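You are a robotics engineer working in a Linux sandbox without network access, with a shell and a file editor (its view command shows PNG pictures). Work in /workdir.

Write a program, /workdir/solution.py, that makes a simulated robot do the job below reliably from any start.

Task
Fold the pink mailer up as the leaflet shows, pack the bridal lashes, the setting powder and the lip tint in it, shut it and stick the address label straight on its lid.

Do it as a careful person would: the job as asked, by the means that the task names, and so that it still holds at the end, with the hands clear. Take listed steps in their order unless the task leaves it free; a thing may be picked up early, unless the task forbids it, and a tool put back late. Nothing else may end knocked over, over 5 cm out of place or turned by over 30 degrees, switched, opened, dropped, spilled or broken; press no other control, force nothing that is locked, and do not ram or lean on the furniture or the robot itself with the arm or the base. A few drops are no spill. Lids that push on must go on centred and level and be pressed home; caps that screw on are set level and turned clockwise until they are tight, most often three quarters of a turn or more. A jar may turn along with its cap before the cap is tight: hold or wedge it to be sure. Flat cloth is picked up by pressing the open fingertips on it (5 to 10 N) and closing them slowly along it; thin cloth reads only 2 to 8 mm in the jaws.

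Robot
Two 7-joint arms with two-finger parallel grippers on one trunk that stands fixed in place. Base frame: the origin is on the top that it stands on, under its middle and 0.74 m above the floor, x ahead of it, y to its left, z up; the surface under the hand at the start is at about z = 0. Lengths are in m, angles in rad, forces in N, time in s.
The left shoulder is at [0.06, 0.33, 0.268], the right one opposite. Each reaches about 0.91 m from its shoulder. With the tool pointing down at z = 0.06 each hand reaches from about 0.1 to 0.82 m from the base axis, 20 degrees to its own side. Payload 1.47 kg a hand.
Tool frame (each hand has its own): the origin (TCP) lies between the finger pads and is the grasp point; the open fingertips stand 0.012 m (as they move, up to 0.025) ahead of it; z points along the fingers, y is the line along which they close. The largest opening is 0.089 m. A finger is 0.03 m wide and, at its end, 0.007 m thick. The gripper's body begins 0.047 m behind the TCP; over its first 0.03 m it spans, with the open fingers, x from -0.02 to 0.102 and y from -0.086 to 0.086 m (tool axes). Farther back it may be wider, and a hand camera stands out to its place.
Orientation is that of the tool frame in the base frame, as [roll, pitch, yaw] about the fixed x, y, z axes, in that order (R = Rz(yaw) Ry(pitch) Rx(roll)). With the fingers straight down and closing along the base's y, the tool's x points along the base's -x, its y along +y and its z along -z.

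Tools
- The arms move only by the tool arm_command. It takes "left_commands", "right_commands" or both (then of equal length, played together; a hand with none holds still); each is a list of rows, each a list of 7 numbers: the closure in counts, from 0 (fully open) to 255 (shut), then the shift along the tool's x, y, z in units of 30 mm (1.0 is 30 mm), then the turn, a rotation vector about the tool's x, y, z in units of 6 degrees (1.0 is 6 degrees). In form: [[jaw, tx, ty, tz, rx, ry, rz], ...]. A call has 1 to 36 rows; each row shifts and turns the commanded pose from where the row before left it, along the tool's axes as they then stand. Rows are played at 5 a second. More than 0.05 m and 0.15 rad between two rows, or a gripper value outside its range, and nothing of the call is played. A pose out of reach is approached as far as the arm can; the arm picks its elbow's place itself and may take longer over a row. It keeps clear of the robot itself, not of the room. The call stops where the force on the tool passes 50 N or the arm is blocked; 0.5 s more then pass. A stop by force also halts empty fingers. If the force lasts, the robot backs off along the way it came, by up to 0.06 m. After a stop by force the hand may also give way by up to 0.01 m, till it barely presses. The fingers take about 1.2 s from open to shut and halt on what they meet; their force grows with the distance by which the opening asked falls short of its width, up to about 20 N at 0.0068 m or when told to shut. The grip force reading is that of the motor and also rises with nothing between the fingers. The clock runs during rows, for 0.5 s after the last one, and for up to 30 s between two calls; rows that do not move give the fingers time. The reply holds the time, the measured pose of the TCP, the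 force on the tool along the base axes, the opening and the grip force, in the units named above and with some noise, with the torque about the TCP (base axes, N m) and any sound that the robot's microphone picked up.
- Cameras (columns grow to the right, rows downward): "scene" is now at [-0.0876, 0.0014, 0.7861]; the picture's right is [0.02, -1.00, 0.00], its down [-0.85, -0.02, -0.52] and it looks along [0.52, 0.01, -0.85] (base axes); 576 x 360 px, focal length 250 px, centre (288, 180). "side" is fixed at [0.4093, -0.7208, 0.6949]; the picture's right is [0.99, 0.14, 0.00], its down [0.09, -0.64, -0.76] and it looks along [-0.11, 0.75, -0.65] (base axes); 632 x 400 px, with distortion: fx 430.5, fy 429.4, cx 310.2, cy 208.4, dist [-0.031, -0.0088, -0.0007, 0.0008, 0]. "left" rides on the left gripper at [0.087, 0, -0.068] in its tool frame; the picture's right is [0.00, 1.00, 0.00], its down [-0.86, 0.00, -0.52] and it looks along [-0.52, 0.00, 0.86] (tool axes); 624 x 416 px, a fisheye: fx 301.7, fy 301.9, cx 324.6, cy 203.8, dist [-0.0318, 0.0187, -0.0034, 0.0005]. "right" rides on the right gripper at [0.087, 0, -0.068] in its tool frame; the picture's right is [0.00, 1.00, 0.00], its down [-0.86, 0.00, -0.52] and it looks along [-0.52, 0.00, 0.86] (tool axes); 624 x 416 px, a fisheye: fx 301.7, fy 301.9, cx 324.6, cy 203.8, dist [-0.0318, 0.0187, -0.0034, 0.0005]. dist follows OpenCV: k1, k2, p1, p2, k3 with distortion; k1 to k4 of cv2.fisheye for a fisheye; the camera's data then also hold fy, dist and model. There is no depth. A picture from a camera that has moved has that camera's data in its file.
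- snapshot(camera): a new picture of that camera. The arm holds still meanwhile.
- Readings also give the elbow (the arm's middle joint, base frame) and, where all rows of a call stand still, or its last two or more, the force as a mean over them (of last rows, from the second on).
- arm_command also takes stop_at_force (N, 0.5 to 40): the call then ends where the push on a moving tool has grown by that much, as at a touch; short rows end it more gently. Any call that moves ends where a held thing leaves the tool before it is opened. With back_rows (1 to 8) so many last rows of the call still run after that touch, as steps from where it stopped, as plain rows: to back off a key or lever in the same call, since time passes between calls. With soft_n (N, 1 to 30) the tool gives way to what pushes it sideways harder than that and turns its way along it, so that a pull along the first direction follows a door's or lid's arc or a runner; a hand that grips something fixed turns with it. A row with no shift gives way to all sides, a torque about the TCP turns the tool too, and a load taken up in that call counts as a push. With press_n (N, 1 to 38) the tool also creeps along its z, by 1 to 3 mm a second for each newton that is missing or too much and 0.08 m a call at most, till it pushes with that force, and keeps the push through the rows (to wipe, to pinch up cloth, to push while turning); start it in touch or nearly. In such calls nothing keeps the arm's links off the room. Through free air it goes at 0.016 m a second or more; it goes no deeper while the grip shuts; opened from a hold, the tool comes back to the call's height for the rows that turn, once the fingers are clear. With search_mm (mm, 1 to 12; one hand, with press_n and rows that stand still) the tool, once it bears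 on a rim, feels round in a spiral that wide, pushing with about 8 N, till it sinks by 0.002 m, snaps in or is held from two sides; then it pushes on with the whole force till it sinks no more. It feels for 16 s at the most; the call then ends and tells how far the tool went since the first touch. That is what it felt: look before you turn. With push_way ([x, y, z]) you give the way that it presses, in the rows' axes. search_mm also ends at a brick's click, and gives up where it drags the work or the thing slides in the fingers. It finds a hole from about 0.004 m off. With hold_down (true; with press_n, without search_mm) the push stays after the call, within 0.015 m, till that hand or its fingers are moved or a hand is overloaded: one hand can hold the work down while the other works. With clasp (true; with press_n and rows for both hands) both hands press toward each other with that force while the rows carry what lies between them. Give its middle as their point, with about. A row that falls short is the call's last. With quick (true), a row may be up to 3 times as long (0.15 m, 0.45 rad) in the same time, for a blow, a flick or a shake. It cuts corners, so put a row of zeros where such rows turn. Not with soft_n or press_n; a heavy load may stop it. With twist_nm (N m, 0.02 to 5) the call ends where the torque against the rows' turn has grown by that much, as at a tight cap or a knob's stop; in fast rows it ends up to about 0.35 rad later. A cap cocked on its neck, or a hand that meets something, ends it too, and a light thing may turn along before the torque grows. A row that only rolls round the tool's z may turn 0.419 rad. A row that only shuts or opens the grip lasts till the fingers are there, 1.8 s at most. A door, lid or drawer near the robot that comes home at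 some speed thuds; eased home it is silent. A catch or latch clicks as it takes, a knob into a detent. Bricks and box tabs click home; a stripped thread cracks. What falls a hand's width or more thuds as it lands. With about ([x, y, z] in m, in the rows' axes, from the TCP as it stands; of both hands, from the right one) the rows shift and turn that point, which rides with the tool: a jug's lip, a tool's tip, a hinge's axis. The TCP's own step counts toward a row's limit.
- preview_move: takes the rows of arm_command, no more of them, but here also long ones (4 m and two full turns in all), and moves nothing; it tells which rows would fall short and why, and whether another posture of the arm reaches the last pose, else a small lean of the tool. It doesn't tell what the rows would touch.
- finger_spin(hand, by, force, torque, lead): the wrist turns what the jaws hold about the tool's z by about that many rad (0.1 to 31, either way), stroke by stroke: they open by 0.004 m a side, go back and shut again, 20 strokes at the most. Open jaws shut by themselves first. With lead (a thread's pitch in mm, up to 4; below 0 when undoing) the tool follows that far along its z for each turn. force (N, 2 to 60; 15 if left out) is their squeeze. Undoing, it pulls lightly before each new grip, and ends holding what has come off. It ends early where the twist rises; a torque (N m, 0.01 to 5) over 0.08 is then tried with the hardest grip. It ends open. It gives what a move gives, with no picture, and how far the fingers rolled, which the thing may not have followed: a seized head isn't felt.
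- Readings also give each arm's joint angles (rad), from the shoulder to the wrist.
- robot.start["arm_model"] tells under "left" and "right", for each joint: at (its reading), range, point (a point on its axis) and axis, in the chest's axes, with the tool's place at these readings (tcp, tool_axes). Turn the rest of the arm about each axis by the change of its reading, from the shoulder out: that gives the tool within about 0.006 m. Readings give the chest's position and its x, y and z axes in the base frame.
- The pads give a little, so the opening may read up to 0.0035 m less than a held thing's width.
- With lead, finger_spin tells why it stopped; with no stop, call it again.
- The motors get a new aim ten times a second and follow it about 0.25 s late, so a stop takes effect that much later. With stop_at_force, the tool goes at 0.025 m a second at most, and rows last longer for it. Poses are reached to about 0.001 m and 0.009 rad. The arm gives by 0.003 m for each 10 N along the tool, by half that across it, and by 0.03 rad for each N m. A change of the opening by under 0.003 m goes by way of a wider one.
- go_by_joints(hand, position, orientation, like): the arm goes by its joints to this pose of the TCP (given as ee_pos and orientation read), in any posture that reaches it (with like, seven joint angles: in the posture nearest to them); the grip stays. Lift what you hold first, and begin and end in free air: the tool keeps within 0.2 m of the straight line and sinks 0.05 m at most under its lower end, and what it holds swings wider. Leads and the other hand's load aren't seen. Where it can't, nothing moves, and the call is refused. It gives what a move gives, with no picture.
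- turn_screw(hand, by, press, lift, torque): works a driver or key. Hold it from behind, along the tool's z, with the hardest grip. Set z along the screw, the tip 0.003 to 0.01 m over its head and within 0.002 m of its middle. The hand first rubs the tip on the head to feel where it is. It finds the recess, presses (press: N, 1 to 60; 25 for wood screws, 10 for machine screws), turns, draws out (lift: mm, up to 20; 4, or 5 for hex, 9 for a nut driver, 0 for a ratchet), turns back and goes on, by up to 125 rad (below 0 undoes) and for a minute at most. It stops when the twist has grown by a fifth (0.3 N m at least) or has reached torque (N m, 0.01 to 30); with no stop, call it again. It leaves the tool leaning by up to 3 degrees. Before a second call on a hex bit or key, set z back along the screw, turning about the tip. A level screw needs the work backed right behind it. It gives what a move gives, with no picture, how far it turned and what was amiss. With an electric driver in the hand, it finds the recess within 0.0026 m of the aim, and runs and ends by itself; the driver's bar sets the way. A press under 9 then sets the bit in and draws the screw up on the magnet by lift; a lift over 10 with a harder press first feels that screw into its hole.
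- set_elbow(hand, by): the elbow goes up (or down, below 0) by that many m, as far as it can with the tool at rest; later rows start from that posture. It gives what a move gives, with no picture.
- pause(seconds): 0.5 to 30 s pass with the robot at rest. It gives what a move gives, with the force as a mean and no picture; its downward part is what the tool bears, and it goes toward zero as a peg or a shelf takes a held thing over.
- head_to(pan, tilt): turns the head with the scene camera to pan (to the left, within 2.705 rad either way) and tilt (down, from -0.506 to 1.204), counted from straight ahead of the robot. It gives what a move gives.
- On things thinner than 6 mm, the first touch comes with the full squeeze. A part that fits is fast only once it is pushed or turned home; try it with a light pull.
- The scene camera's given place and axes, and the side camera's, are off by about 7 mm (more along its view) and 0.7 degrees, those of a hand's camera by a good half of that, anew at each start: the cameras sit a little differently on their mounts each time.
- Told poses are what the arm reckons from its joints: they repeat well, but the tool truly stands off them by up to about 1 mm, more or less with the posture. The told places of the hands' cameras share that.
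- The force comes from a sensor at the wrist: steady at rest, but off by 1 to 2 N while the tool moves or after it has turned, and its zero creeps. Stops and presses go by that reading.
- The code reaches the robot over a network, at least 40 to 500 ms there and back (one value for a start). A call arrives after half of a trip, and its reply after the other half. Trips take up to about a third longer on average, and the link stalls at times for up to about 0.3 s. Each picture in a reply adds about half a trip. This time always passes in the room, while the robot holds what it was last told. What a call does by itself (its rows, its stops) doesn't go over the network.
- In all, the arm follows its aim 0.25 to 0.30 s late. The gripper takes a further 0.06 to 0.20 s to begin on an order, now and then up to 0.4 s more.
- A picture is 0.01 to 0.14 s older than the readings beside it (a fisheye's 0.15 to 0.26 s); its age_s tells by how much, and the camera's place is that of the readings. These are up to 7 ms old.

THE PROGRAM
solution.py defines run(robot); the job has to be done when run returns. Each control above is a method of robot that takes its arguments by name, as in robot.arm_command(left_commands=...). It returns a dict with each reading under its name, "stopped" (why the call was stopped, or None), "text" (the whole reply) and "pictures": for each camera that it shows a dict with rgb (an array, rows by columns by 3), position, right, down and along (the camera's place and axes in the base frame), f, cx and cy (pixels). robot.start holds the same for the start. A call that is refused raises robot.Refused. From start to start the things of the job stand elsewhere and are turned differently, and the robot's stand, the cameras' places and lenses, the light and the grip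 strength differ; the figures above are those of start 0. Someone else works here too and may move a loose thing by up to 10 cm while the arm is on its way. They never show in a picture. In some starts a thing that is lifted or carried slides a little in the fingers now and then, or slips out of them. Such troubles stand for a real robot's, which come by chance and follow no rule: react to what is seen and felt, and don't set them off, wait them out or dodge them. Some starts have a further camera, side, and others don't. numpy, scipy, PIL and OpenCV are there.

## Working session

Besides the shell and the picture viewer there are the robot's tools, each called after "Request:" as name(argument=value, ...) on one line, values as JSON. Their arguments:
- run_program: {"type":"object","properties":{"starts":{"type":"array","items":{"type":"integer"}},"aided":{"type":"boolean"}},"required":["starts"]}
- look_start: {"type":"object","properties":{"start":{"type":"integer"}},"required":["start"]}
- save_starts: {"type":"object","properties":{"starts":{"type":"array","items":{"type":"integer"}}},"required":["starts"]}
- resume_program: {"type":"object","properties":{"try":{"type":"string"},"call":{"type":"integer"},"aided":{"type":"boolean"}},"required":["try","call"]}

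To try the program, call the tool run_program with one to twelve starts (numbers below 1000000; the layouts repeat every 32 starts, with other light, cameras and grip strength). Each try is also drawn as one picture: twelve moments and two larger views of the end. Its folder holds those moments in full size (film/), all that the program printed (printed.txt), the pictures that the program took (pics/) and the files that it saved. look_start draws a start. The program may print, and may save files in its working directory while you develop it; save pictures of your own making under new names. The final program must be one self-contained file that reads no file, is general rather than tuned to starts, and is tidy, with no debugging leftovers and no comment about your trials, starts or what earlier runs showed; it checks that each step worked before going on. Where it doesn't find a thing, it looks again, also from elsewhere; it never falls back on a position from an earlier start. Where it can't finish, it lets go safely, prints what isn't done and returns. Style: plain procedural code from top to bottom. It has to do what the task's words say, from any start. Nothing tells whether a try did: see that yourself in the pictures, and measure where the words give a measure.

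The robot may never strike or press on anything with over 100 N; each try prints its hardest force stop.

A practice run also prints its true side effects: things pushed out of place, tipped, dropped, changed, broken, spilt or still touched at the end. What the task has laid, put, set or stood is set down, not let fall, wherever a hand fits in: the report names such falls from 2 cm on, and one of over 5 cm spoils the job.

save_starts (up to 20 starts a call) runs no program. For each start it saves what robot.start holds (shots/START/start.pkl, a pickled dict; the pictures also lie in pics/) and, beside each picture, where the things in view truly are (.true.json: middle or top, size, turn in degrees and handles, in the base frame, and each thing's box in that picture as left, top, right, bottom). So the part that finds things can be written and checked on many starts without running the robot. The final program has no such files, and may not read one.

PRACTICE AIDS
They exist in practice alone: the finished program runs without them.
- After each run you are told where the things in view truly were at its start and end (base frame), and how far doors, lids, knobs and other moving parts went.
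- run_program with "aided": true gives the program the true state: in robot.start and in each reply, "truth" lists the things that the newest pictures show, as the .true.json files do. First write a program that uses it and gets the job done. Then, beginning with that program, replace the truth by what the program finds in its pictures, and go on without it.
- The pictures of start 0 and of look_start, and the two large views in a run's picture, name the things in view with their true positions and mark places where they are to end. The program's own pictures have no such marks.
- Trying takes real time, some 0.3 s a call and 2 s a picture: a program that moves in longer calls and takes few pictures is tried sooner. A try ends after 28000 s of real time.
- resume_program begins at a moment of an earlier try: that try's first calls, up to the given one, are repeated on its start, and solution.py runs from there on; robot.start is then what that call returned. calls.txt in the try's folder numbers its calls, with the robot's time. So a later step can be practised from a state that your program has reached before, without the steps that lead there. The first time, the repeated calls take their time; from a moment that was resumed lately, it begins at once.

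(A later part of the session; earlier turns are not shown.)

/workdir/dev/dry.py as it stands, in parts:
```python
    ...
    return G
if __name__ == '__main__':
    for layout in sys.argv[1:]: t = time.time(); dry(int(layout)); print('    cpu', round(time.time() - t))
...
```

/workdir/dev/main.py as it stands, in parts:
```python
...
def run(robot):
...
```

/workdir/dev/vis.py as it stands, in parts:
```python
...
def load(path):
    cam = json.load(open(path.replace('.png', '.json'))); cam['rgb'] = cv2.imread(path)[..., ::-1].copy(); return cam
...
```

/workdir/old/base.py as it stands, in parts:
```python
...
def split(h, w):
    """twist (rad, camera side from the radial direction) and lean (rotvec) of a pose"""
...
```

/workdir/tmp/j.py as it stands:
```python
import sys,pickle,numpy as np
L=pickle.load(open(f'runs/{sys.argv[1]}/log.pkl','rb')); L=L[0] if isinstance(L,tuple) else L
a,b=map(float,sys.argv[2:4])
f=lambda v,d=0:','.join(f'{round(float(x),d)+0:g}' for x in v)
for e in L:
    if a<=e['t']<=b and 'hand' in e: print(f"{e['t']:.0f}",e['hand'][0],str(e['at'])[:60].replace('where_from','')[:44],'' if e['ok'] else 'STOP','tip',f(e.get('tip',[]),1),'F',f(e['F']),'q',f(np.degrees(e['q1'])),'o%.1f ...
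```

```bash
cd /workdir; ls runs/081_start1/film runs/081_start1/pics | head -70 | tr '\n' ' '; cat tmp/grid.py; cat tmp/ed.py
```

```text
runs/081_start1/film: 00_0s.png 01_12s.png 02_27s.png 03_46s.png 04_67s.png 05_82s.png 06_91s.png 07_104s.png 08_119s.png 09_149s.png 10_183s.png 11_192s.png  runs/081_start1/pics: 000_left.json 000_left.png 000_right.json 000_right.png 000_scene.json 000_scene.png 000_side.json 000_side.png 004_left.json 004_left.png 005_right.json 005_right.png 008_left.json 008_left.png 009_right.json 009_right.png 012_scene.json 012_scene.png 015_left.json 015_left.png 016_right.json 016_right.png 020_left.json 020_left.png 021_right.json 021_right.png 024_left.json 024_left.png 025_right.json 025_right.png 026_scene.json 026_scene.png 051_left.json 051_left.png 052_right.json 052_right.png 053_scene.json 053_scene.png 061_left.json 061_left.png 062_right.json 062_right.png 063_scene.json 063_scene.png 079_left.json 079_left.png 080_right.json 080_right.png 081_scene.json 081_scene.png 085_left.json 085_left.png 086_right.json 086_right.png 087_scene.json import sys,cv2,numpy as np
# usage: grid.py out cols scale rot files...
out,cols,sc,rot=sys.argv[1],int(sys.argv[2]),float(sys.argv[3]),int(sys.argv[4])
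ims=[]
for f in sys.argv[5:]:
    im=cv2.imread(f)
    if rot: im=im[::-1,::-1].copy()
    im=cv2.resize(im,None,fx=sc,fy=sc,interpolation=cv2.INTER_CUBIC if sc>1 else cv2.INTER_AREA)
    cv2.putText(im,f.split('/')[-1][:-4],(4,14),0,0.5,(0,255,255),1)
    ims.append(im)
H=max(i.shape[0] for i in ims);W=max(i.shape[1] for i in ims)
rows=(len(ims)+cols-1)//cols
M=np.zeros((rows*H,cols*W,3),np.uint8)
for k,i in enumerate(ims): M[k//cols*H:k//cols*H+i.shape[0],k%cols*W:k%cols*W+i.shape[1]]=i
cv2.imwrite(out,M)
def ed(f,*pairs):
    p=f'/workdir/dev/{f}.py'; s=open(p).read()
    for a,b in zip(pairs[::2],pairs[1::2]):
        assert s.count(a)==1,(f,s.count(a),a)
        s=s.replace(a,b)
    open(p,'w').write(s)
def fn(f,name,text):
    import re
    p=f'/workdir/dev/{f}.py'; s=open(p).read()
    a=s.index(f'\ndef {name}(')+1; m=re.search(r'\n\n\n(?=\S)',s[a:]); b=a+m.start()+1 if m else len(s)
    open(p,'w').write(s[:a]+text.strip('\n')+'\n'+s[b:] if text else s[:a-2]+s[b:])
```

```bash
cd /workdir && ls runs/081_start1/pics | grep png | tail -14 | tr '\n' ' '; python3 tmp/grid.py tmp/o.png 2 1 0 runs/081_start1/film/08_119s.png runs/081_start1/film/09_149s.png runs/081_start1/film/10_183s.png $(ls runs/081_start1/pics/*side.png | tail -1)
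```

```text
080_right.png 081_scene.png 085_left.png 086_right.png 087_scene.png 114_left.png 115_right.png 116_scene.png 119_left.png 120_right.png 121_scene.png 123_left.png 124_right.png 125_scene.png 
```

View /workdir/tmp/o.png

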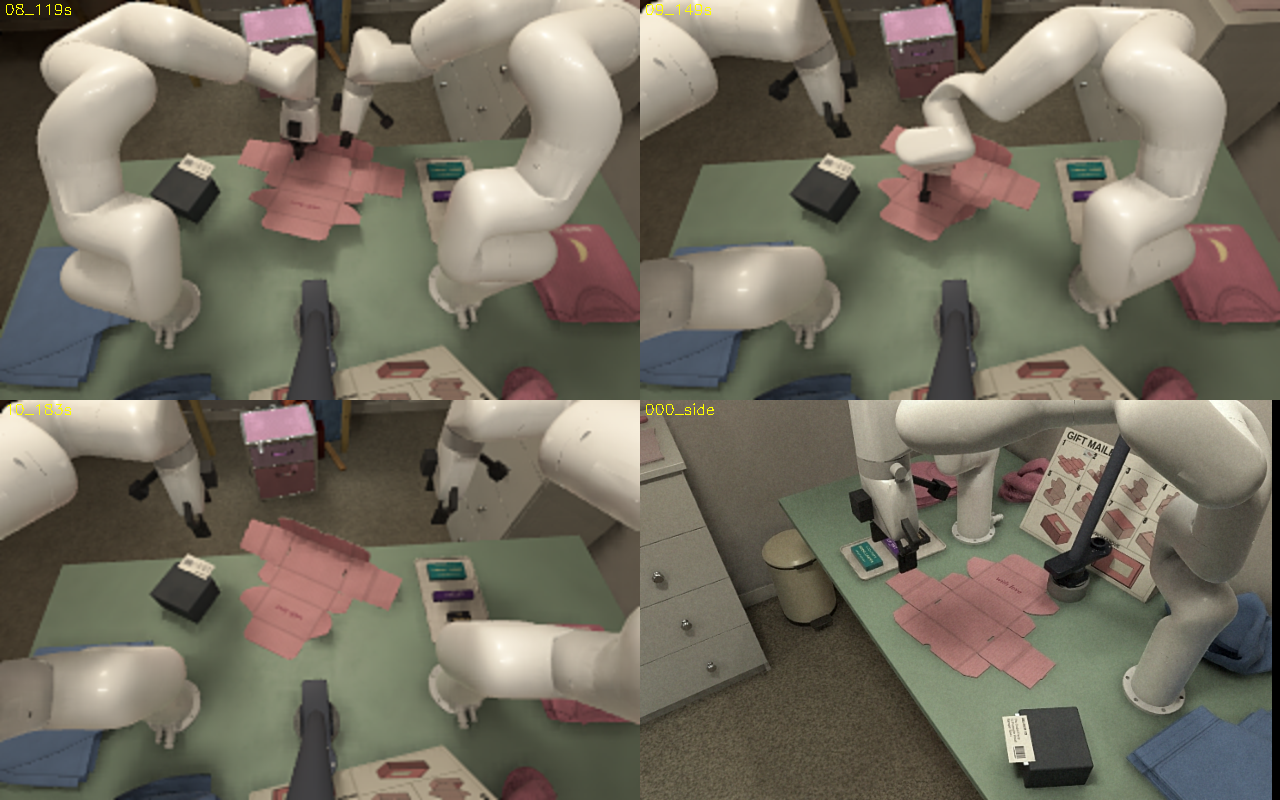

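```bash
cd /workdir && python3 tmp/j.py 081_start0 130 160 | grep push_back | cut -c1-140; echo; python3 tmp/j.py 081_start2 130 165 | grep push_back| cut -c1-140; grep -n -B1 -A3 "12[4-9]\.\|13[0-7]\." runs/081_start1/calls.txt | head -20; cat dev/arm.py
```

```text
130 r make_room:656 push_back:842 <module>:74 _run  tip -53.3,-52.6,39.6 F -1,-1,3 q 25,28,18,111,-6,41,116 o2.6
134 r push_back:844 <module>:74 _run_code:88 _run_  tip -52.9,-62.9,37.4 F 0,0,1 q 25,43,18,84,-2,70,113 o2.6
137 l travel:245 push_back:845 <module>:74 _run_co  tip 70.1,-12.7,9.4 F -1,2,-2 q 1,13,21,137,9,44,34 o0.0
139 l hold:267 push_back:846 <module>:74 _run_code  tip 69.8,-13.3,6.5 F -7,5,14 q 2,14,21,137,9,43,35 o0.0
140 l hold:270 push_back:846 <module>:74 _run_code  tip 69.9,-13.3,6.1 F -3,3,16 q 2,13,21,138,9,43,34 o0.0
141 l hold:270 push_back:846 <module>:74 _run_code  tip 69.8,-13.3,5.8 F -5,5,28 q 2,13,21,138,9,42,35 o0.0
142 l hold:270 push_back:846 <module>:74 _run_code  tip 69.9,-13.1,5.7 F 0,4,26 q 2,13,21,138,9,41,34 o0.0
144 r let_go:674 release:681 push_back:847 <module  tip -56.2,-76.1,79.4 F 0,0,0 q 25,43,18,78,-1,76,112 o39.9
153 r travel:245 push_back:848 <module>:74 _run_co  tip -119.9,216.3,41.7 F -3,2,-1 q 35,-26,26,174,34,22,-171 o0.0
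157 r push_back:849 <module>:74 _run_code:88 _run_  tip 59.2,13.6,35.7 F -7,-3,18 q 30,25,30,124,-75,30,-77 o0.0
158 l let_up:274 push_back:850 <module>:74 _run_co  tip 74.5,-10,11.4 F 6,3,-4 q 1,13,21,137,10,45,33 o0.0
160 l push_back:851 <module>:74 _run_code:88 _run_  tip 185.5,-31.7,62 F -1,2,-2 q -8,-2,14,144,10,55,18 o0.0

133 r push_back:844 <module>:74 _run_code:88 _run_  tip -54.1,-62.3,38.3 F 0,0,0 q 14,47,32,83,-12,70,118 o2.9
136 l travel:245 push_back:845 <module>:74 _run_co  tip 69.2,-14.1,10 F 0,0,-1 q 16,15,7,133,13,46,30 o0.0
138 l hold:267 push_back:846 <module>:74 _run_code  tip 69.1,-14.9,6.3 F -4,2,12 q 16,16,7,133,13,45,30 o0.0
139 l hold:270 push_back:846 <module>:74 _run_code  tip 68.9,-15,5.9 F -2,1,17 q 16,15,7,134,13,44,30 o0.0
140 l hold:270 push_back:846 <module>:74 _run_code  tip 68.8,-15,5.7 F -4,4,28 q 16,15,7,134,13,44,31 o0.0
141 l hold:270 push_back:846 <module>:74 _run_code  tip 68.9,-15,5.6 F 1,1,28 q 16,15,7,134,13,43,30 o0.0
144 r let_go:674 release:681 push_back:847 <module  tip -58.7,-76.4,82 F 0,0,0 q 14,45,32,77,-11,77,118 o40.0
154 r travel:245 push_back:848 <module>:74 _run_co  tip -118.1,218.2,44 F 0,0,1 q -70,65,103,168,-78,59,-98 o0.0
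157 r push_back:849 <module>:74 _run_code:88 _run_  tip 59.6,14,34.3 F -4,-3,18 q -4,53,73,122,-96,61,-76 o0.0
158 l let_up:274 push_back:850 <module>:74 _run_co  tip 72.5,-10.7,10.7 F 7,0,-5 q 15,14,7,133,14,47,30 o0.0
161 l push_back:851 <module>:74 _run_code:88 _run_  tip 182.2,-33.8,62.6 F 0,0,0 q 7,1,0,140,9,56,19 o0.0
162 r push_back:852 <module>:74 _run_code:88 _run_  tip 60.8,11.8,25.6 F -1,-4,27 q -3,54,71,122,-99,61,-74 o0.0
163 l push_back:854 <module>:74 _run_code:88 _run_  tip 242.5,-33.1,102.6 F 0,0,-1 q 3,-8,-4,142,5,63,13 o0.0
77-77 121.7 s arm_command
78:78 124.2 s arm_command
79:79 132.0 s arm_command
80:80 133.4 s arm_command
81:81 137.0 s arm_command
82:82 137.8 s arm_command
83-83 139.2 s arm_command
84-84 140.7 s arm_command
85-85 141.7 s arm_command
import pickle, numpy as np
from scipy.spatial.transform import Rotation as Rot
M = pickle.load(open('/workdir/shots/0/start.pkl', 'rb'))['arm_model']
def rot(a, t):
    K = np.array([[0, -a[2], a[1]], [a[2], 0, -a[0]], [-a[1], a[0], 0]]); return np.eye(3) + np.sin(t) * K + (1 - np.cos(t)) * K @ K
def fk(hand, q):
    m = M[hand]; R = np.eye(3); t = np.array([0, 0, 268.]); pts = []; axs = []
    for k in range(7):
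        a = np.array(m['axis'][k]); a /= np.linalg.norm(a); p = 1000 * np.array(m['point'][k])
        pts.append(R @ p + t); axs.append(R @ a)
        r = rot(a, q[k] - m['at'][k]); t = t + R @ (p - r @ p); R = R @ r
    return R @ (1000 * np.array(m['tcp'])) + t, R @ np.array(m['tool_axes']).T, np.array(pts), np.array(axs)
def jac(hand, q):
    p, R, pts, axs = fk(hand, q)
    return p, R, np.vstack([np.cross(axs, p - pts).T / 1000, axs.T])
def follow(hand, q, path, sub=6):
    q = np.array(q, float); out = []
    for a, b in zip(path, path[1:]):
        w = Rot.from_matrix(b[1] @ a[1].T).as_rotvec()
        for k in range(1, sub + 1):
            gp, gR = a[0] + (b[0] - a[0]) * k / sub, Rot.from_rotvec(w * k / sub).as_matrix() @ a[1]
            p, R, J = jac(hand, q)
            e = np.r_[(gp - p) / 1000, Rot.from_matrix(gR @ R.T).as_rotvec()]
            q = q + J.T @ np.linalg.solve(J @ J.T + 1e-5 * np.eye(6), e)
        out.append(q)
    return out
```

```bash
cd /workdir && grep "find\|pack\|FAIL" runs/081_start2/log.txt | cut -c1-120| head -14; python3 tmp/j.py 081_start2 362 414 | cut -c1-140 | grep " r "; ls runs/081_start2/pics | grep png | sed -n '60,100p' | tr '\n' ' '; grep -n " 36[0-9]\.\| 37[0-9]\.\| 41[0-9]\." runs/081_start2/calls.txt | grep snap | tr '\n' ' '
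```

```text
# find the things t0.0
  find addres ('285,373,126', '-0.3,-1.6,0,0')
  find bridal ('332,-474,1', '0,2.8,0.3,0')
  find lip ti ('331,-398,1', '0.7,1.2,0,0')
  find settin ('329,-323,90', '-0.1,-2.2,-1,0')
# pack the setting powder t352.2
  find settin ('331,-322,90', '2.3,-1,-1,0')
  FAIL the fingers missed it pack:1017 <module>:74
  find settin ('364,-343,90', '0.2,-0.5,0,0')
  find settin None
  FAIL it is not seen in the mailer pack:1023 <module>:74
  find settin None
  find settin None
  find settin None
366 r travel:245 sight:974 pack:1013 <module>:74  tip -336,-100.7,164.8 F 0,0,0 q 29,-53,-26,163,-25,61,21 o89.0
371 r travel:245 pack:1015 <module>:74 _run_code:8  tip -336.6,-97.7,39.8 F 0,0,1 q 55,-36,-63,165,-48,45,-54 o80.0
377 r pack:1016 <module>:74 _run_code:88 _run_modu  tip -335.5,-99.5,5.6 F 0,0,6 q 62,-25,-73,166,-49,32,-54 o25.0
380 r withdraw:1188 <module>:74 _run_code:88 _run_  tip -336.2,-98.9,54.3 F 0,0,0 q 53,-39,-59,164,-46,48,-55 o25.3
387 r travel:245 park:514 withdraw:1190 <module>:7  tip -231.1,-95.1,234.2 F 0,0,0 q 26,-30,-6,139,-3,70,112 o89.0
393 r travel:245 sight:974 pack:1013 <module>:74  tip -334.5,-101.2,165.1 F 0,0,0 q 36,-54,-32,162,-30,63,25 o89.0
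400 r travel:245 pack:1015 <module>:74 _run_code:8  tip -341.6,-135.8,39.6 F 0,0,0 q -18,-13,18,162,8,32,82 o80.0
403 r pack:1016 <module>:74 _run_code:88 _run_modu  tip -342.7,-136.4,4.3 F 0,0,0 q -20,-5,18,163,5,22,84 o56.0
407 r travel:245 set_down:1000 pack:1020 <module>:  tip -0.1,4.8,11.8 F 0,0,0 q 15,22,34,128,-22,35,88 o56.0
408 r set_down:1002 pack:1020 <module>:74 _run_cod  tip -0.1,3.3,3.3 F 0,0,1 q 16,24,33,128,-23,34,88 o56.0
410 r set_down:1004 pack:1020 <module>:74 _run_cod  tip -0.9,4,92.4 F 0,0,0 q 10,11,40,126,-10,46,79 o64.0
412 r pack:1021 <module>:74 _run_code:88 _run_modu  tip -0.4,3.5,122.9 F 0,0,0 q 9,7,41,124,-6,50,76 o89.0
237_left.png 238_right.png 239_scene.png 242_right.png 245_right.png 248_right.png 250_scene.png 253_left.png 254_right.png 257_left.png 258_right.png 261_left.png 262_right.png 265_left.png 266_right.png 270_left.png 271_right.png 172:172 360.9 s snapshot 173:173 361.2 s snapshot 174:174 361.6 s snapshot 177:177 367.1 s snapshot 180:180 377.5 s snapshot 181:181 377.9 s snapshot 199:199 413.0 s snapshot 200:200 413.4 s snapshot 201:201 413.8 s snapshot 
```

```bash
cd /workdir && cat dev/off.py; grep " 36[4-6]\." runs/081_start0/calls.txt | grep snap; ls runs/081_start0/pics | grep "^1[7-9].*right.png" | tr '\n' ' '; python3 tmp/grid.py tmp/o.png 2 1 0 runs/081_start2/pics/199_right.png runs/081_start2/pics/177_right.png
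```

```text
import sys,glob,time; sys.path.insert(0,'/workdir/dev')
from vis import load, truth
for f in ('core','see'): exec(compile(open(f'/workdir/dev/{f}.py').read(), f, 'exec'))
np.set_printoptions(precision=1,suppress=True,linewidth=170)
def V(f): return view_of(f.split('_')[-1][:-4], load(f))
def overlay(views,out='/workdir/tmp/o.png',cols=3,sc=0.8):
    ims=[]
    for v in views:
        im=v['rgb'].copy(); im[v['known']==0]//=2
        s=np.uint8(silhouette(v,M)>0.5); im[(s-cv2.erode(s,np.ones((3,3))))>0]=(255,255,0)
        I=np.zeros((416,624,3),np.uint8); I[:im.shape[0],:im.shape[1]]=im[:416,:624]; ims.append(I)
    while len(ims)%cols: ims.append(ims[0]*0)
    cv2.imwrite(out,cv2.resize(np.vstack([np.hstack(ims[k:k+cols]) for k in range(0,len(ims),cols)])[...,::-1],None,fx=sc,fy=sc,interpolation=cv2.INTER_AREA))
185 365.8 s snapshot
186 366.1 s snapshot
187 366.4 s snapshot
172_right.png 198_right.png [ WARN:0@0.011] global loadsave.cpp:275 findDecoder imread_('runs/081_start2/pics/199_right.png'): can't open/read file: check file path/integrity
Traceback (most recent call last):
  File "/workdir/tmp/grid.py", line 8, in <module>
    im=cv2.resize(im,None,fx=sc,fy=sc,interpolation=cv2.INTER_CUBIC if sc>1 else cv2.INTER_AREA)
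cv2.error: OpenCV(4.12.0) /io/opencv/modules/imgproc/src/resize.cpp:4208: error: (-215:Assertion failed) !ssize.empty() in function 'resize'
```

View /workdir/tmp/o.png

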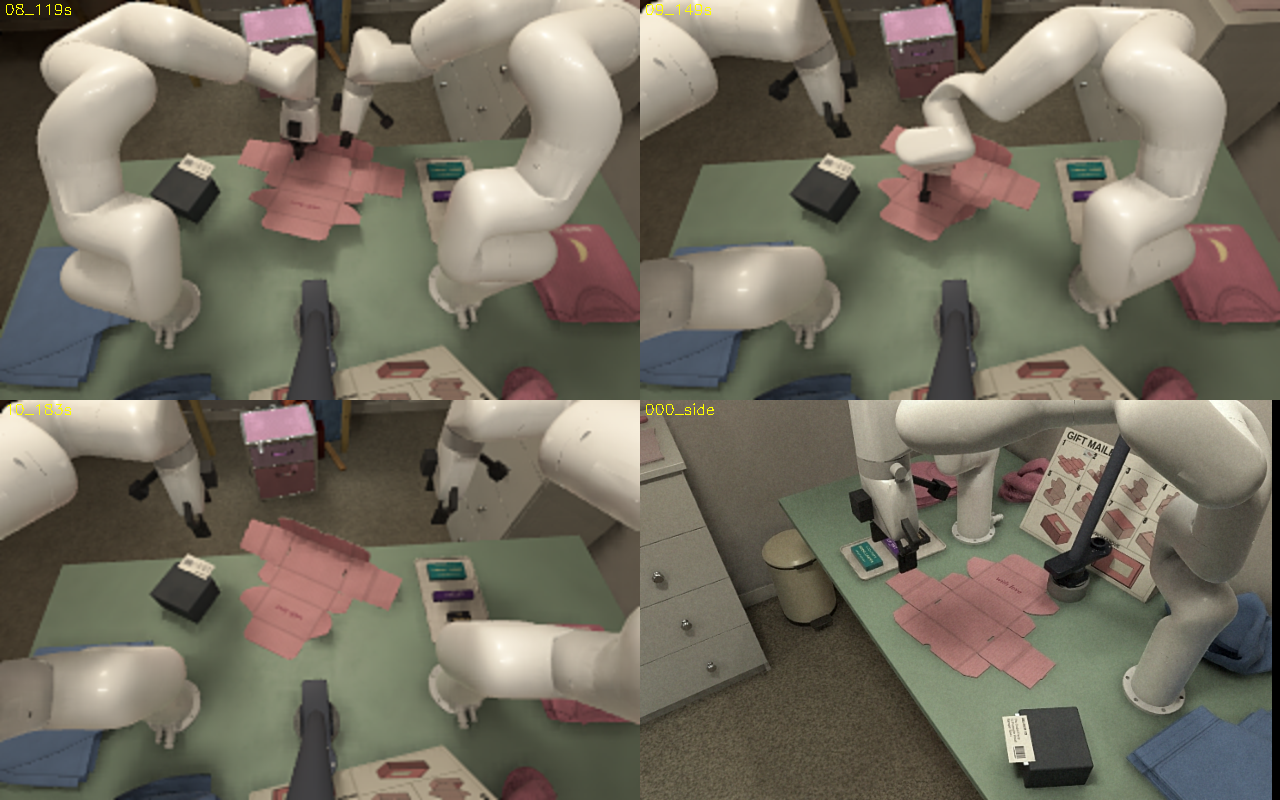

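```bash
cd /workdir && python3 tmp/grid.py tmp/o.png 3 0.7 0 runs/081_start2/pics/248_right.png runs/081_start0/pics/198_right.png runs/081_start2/pics/242_right.png || ls runs/081_start0/pics | tail -40
```

```text
(no output)
```

View /workdir/tmp/o.png

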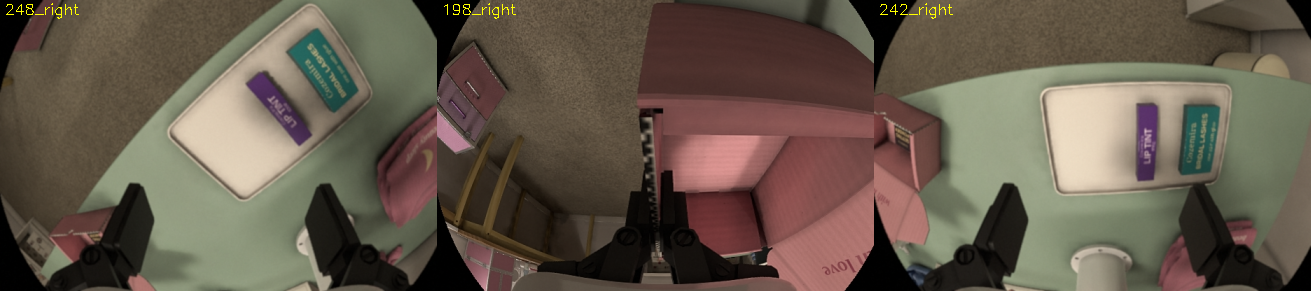

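```bash
cd /workdir && python3 -c "
import json;d=json.load(open('runs/081_start2/pics/242_right.json'));print({k:v for k,v in d.items() if not isinstance(v,list)})"; ls runs/081_start2/pics/*.png | wc -l; grep -c snapshot runs/081_start2/calls.txt; tail -3 runs/081_start2/calls.txt; ls runs/081_start2/pics/*.png | xargs -n1 basename | tr '\n' ' ' | sed 's/.png//g' | cut -c1-1100
```

```text
{'f': 301.7, 'cx': 324.6, 'cy': 203.8, 'fy': 301.9, 'model': 'fisheye', 'age_s': 0.236}
76
72
240 468.2 s arm_command
241 470.4 s arm_command
242 473.5 s arm_command
000_left 000_right 000_scene 000_side 004_left 005_right 009_left 010_right 012_scene 015_left 017_right 021_left 022_right 025_left 026_right 027_scene 052_left 053_right 054_scene 062_left 063_right 064_scene 080_left 081_right 082_scene 087_left 088_right 089_scene 116_left 117_right 118_scene 124_left 125_right 126_scene 157_left 158_right 159_scene 163_left 164_right 165_scene 171_left 172_right 173_scene 197_left 198_right 199_scene 203_left 204_right 205_scene 208_right 211_scene 212_side 216_left 217_right 218_scene 222_right 231_right 232_scene 233_side 237_left 238_right 239_scene 242_right 245_right 248_right 250_scene 253_left 254_right 257_left 258_right 261_left 262_right 265_left 266_right 270_left 271_right 
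```

```bash
cd /workdir && cat > tmp/p.py <<'E'
# p.py cols scale RUN:t0-t1:cams[:x0,y0,x1,y1] ...   montage of a run's pictures by time -> tmp/o.png
import sys,glob,os,cv2,numpy as np
def pics(run):
    ts=[float(l.split()[1]) for l in open(f'/workdir/runs/{run}/calls.txt') if l[0].isdigit() and 'snapshot' in l]
    fs=sorted((f for f in glob.glob(f'/workdir/runs/{run}/pics/*.png') if not os.path.basename(f).startswith('000_')),key=lambda f:int(os.path.basename(f).split('_')[0]))
    return list(zip(ts[-len(fs):],fs))
if __name__=='__main__':
    if os.path.exists('/workdir/tmp/o.png'): os.remove('/workdir/tmp/o.png')
    cols,sc=int(sys.argv[1]),float(sys.argv[2]); ims=[]
    for a in sys.argv[3:]:
        run,span,cams,*crop=a.split(':'); t0,t1=map(float,span.split('-'))
        for t,f in pics(run):
            cam=f.split('_')[-1][:-4]
            if t0<=t<=t1 and cam in cams:
                im=cv2.imread(f)
                if crop: x0,y0,x1,y1=map(int,crop[0].split(',')); im=im[y0:y1,x0:x1]
                im=cv2.resize(im,None,fx=sc,fy=sc,interpolation=cv2.INTER_CUBIC if sc>1 else cv2.INTER_AREA)
                cv2.putText(im,f"{run.split('start')[1]} {t:.0f}s {os.path.basename(f)[:-4]}",(4,14),0,0.45,(0,255,255),1); ims.append(im)
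    H=max(i.shape[0] for i in ims);W=max(i.shape[1] for i in ims); cols=min(cols,len(ims))
    M=np.zeros(((len(ims)+cols-1)//cols*H,cols*W,3),np.uint8)
    for k,i in enumerate(ims): M[k//cols*H:k//cols*H+i.shape[0],k%cols*W:k%cols*W+i.shape[1]]=i
    cv2.imwrite('/workdir/tmp/o.png',M); print(len(ims),M.shape)
E
python3 tmp/p.py 3 0.7 081_start2:412-413.1:right 081_start0:365-366:right 081_start2:366-368:right
```

```text
3 (291, 1311, 3)
```

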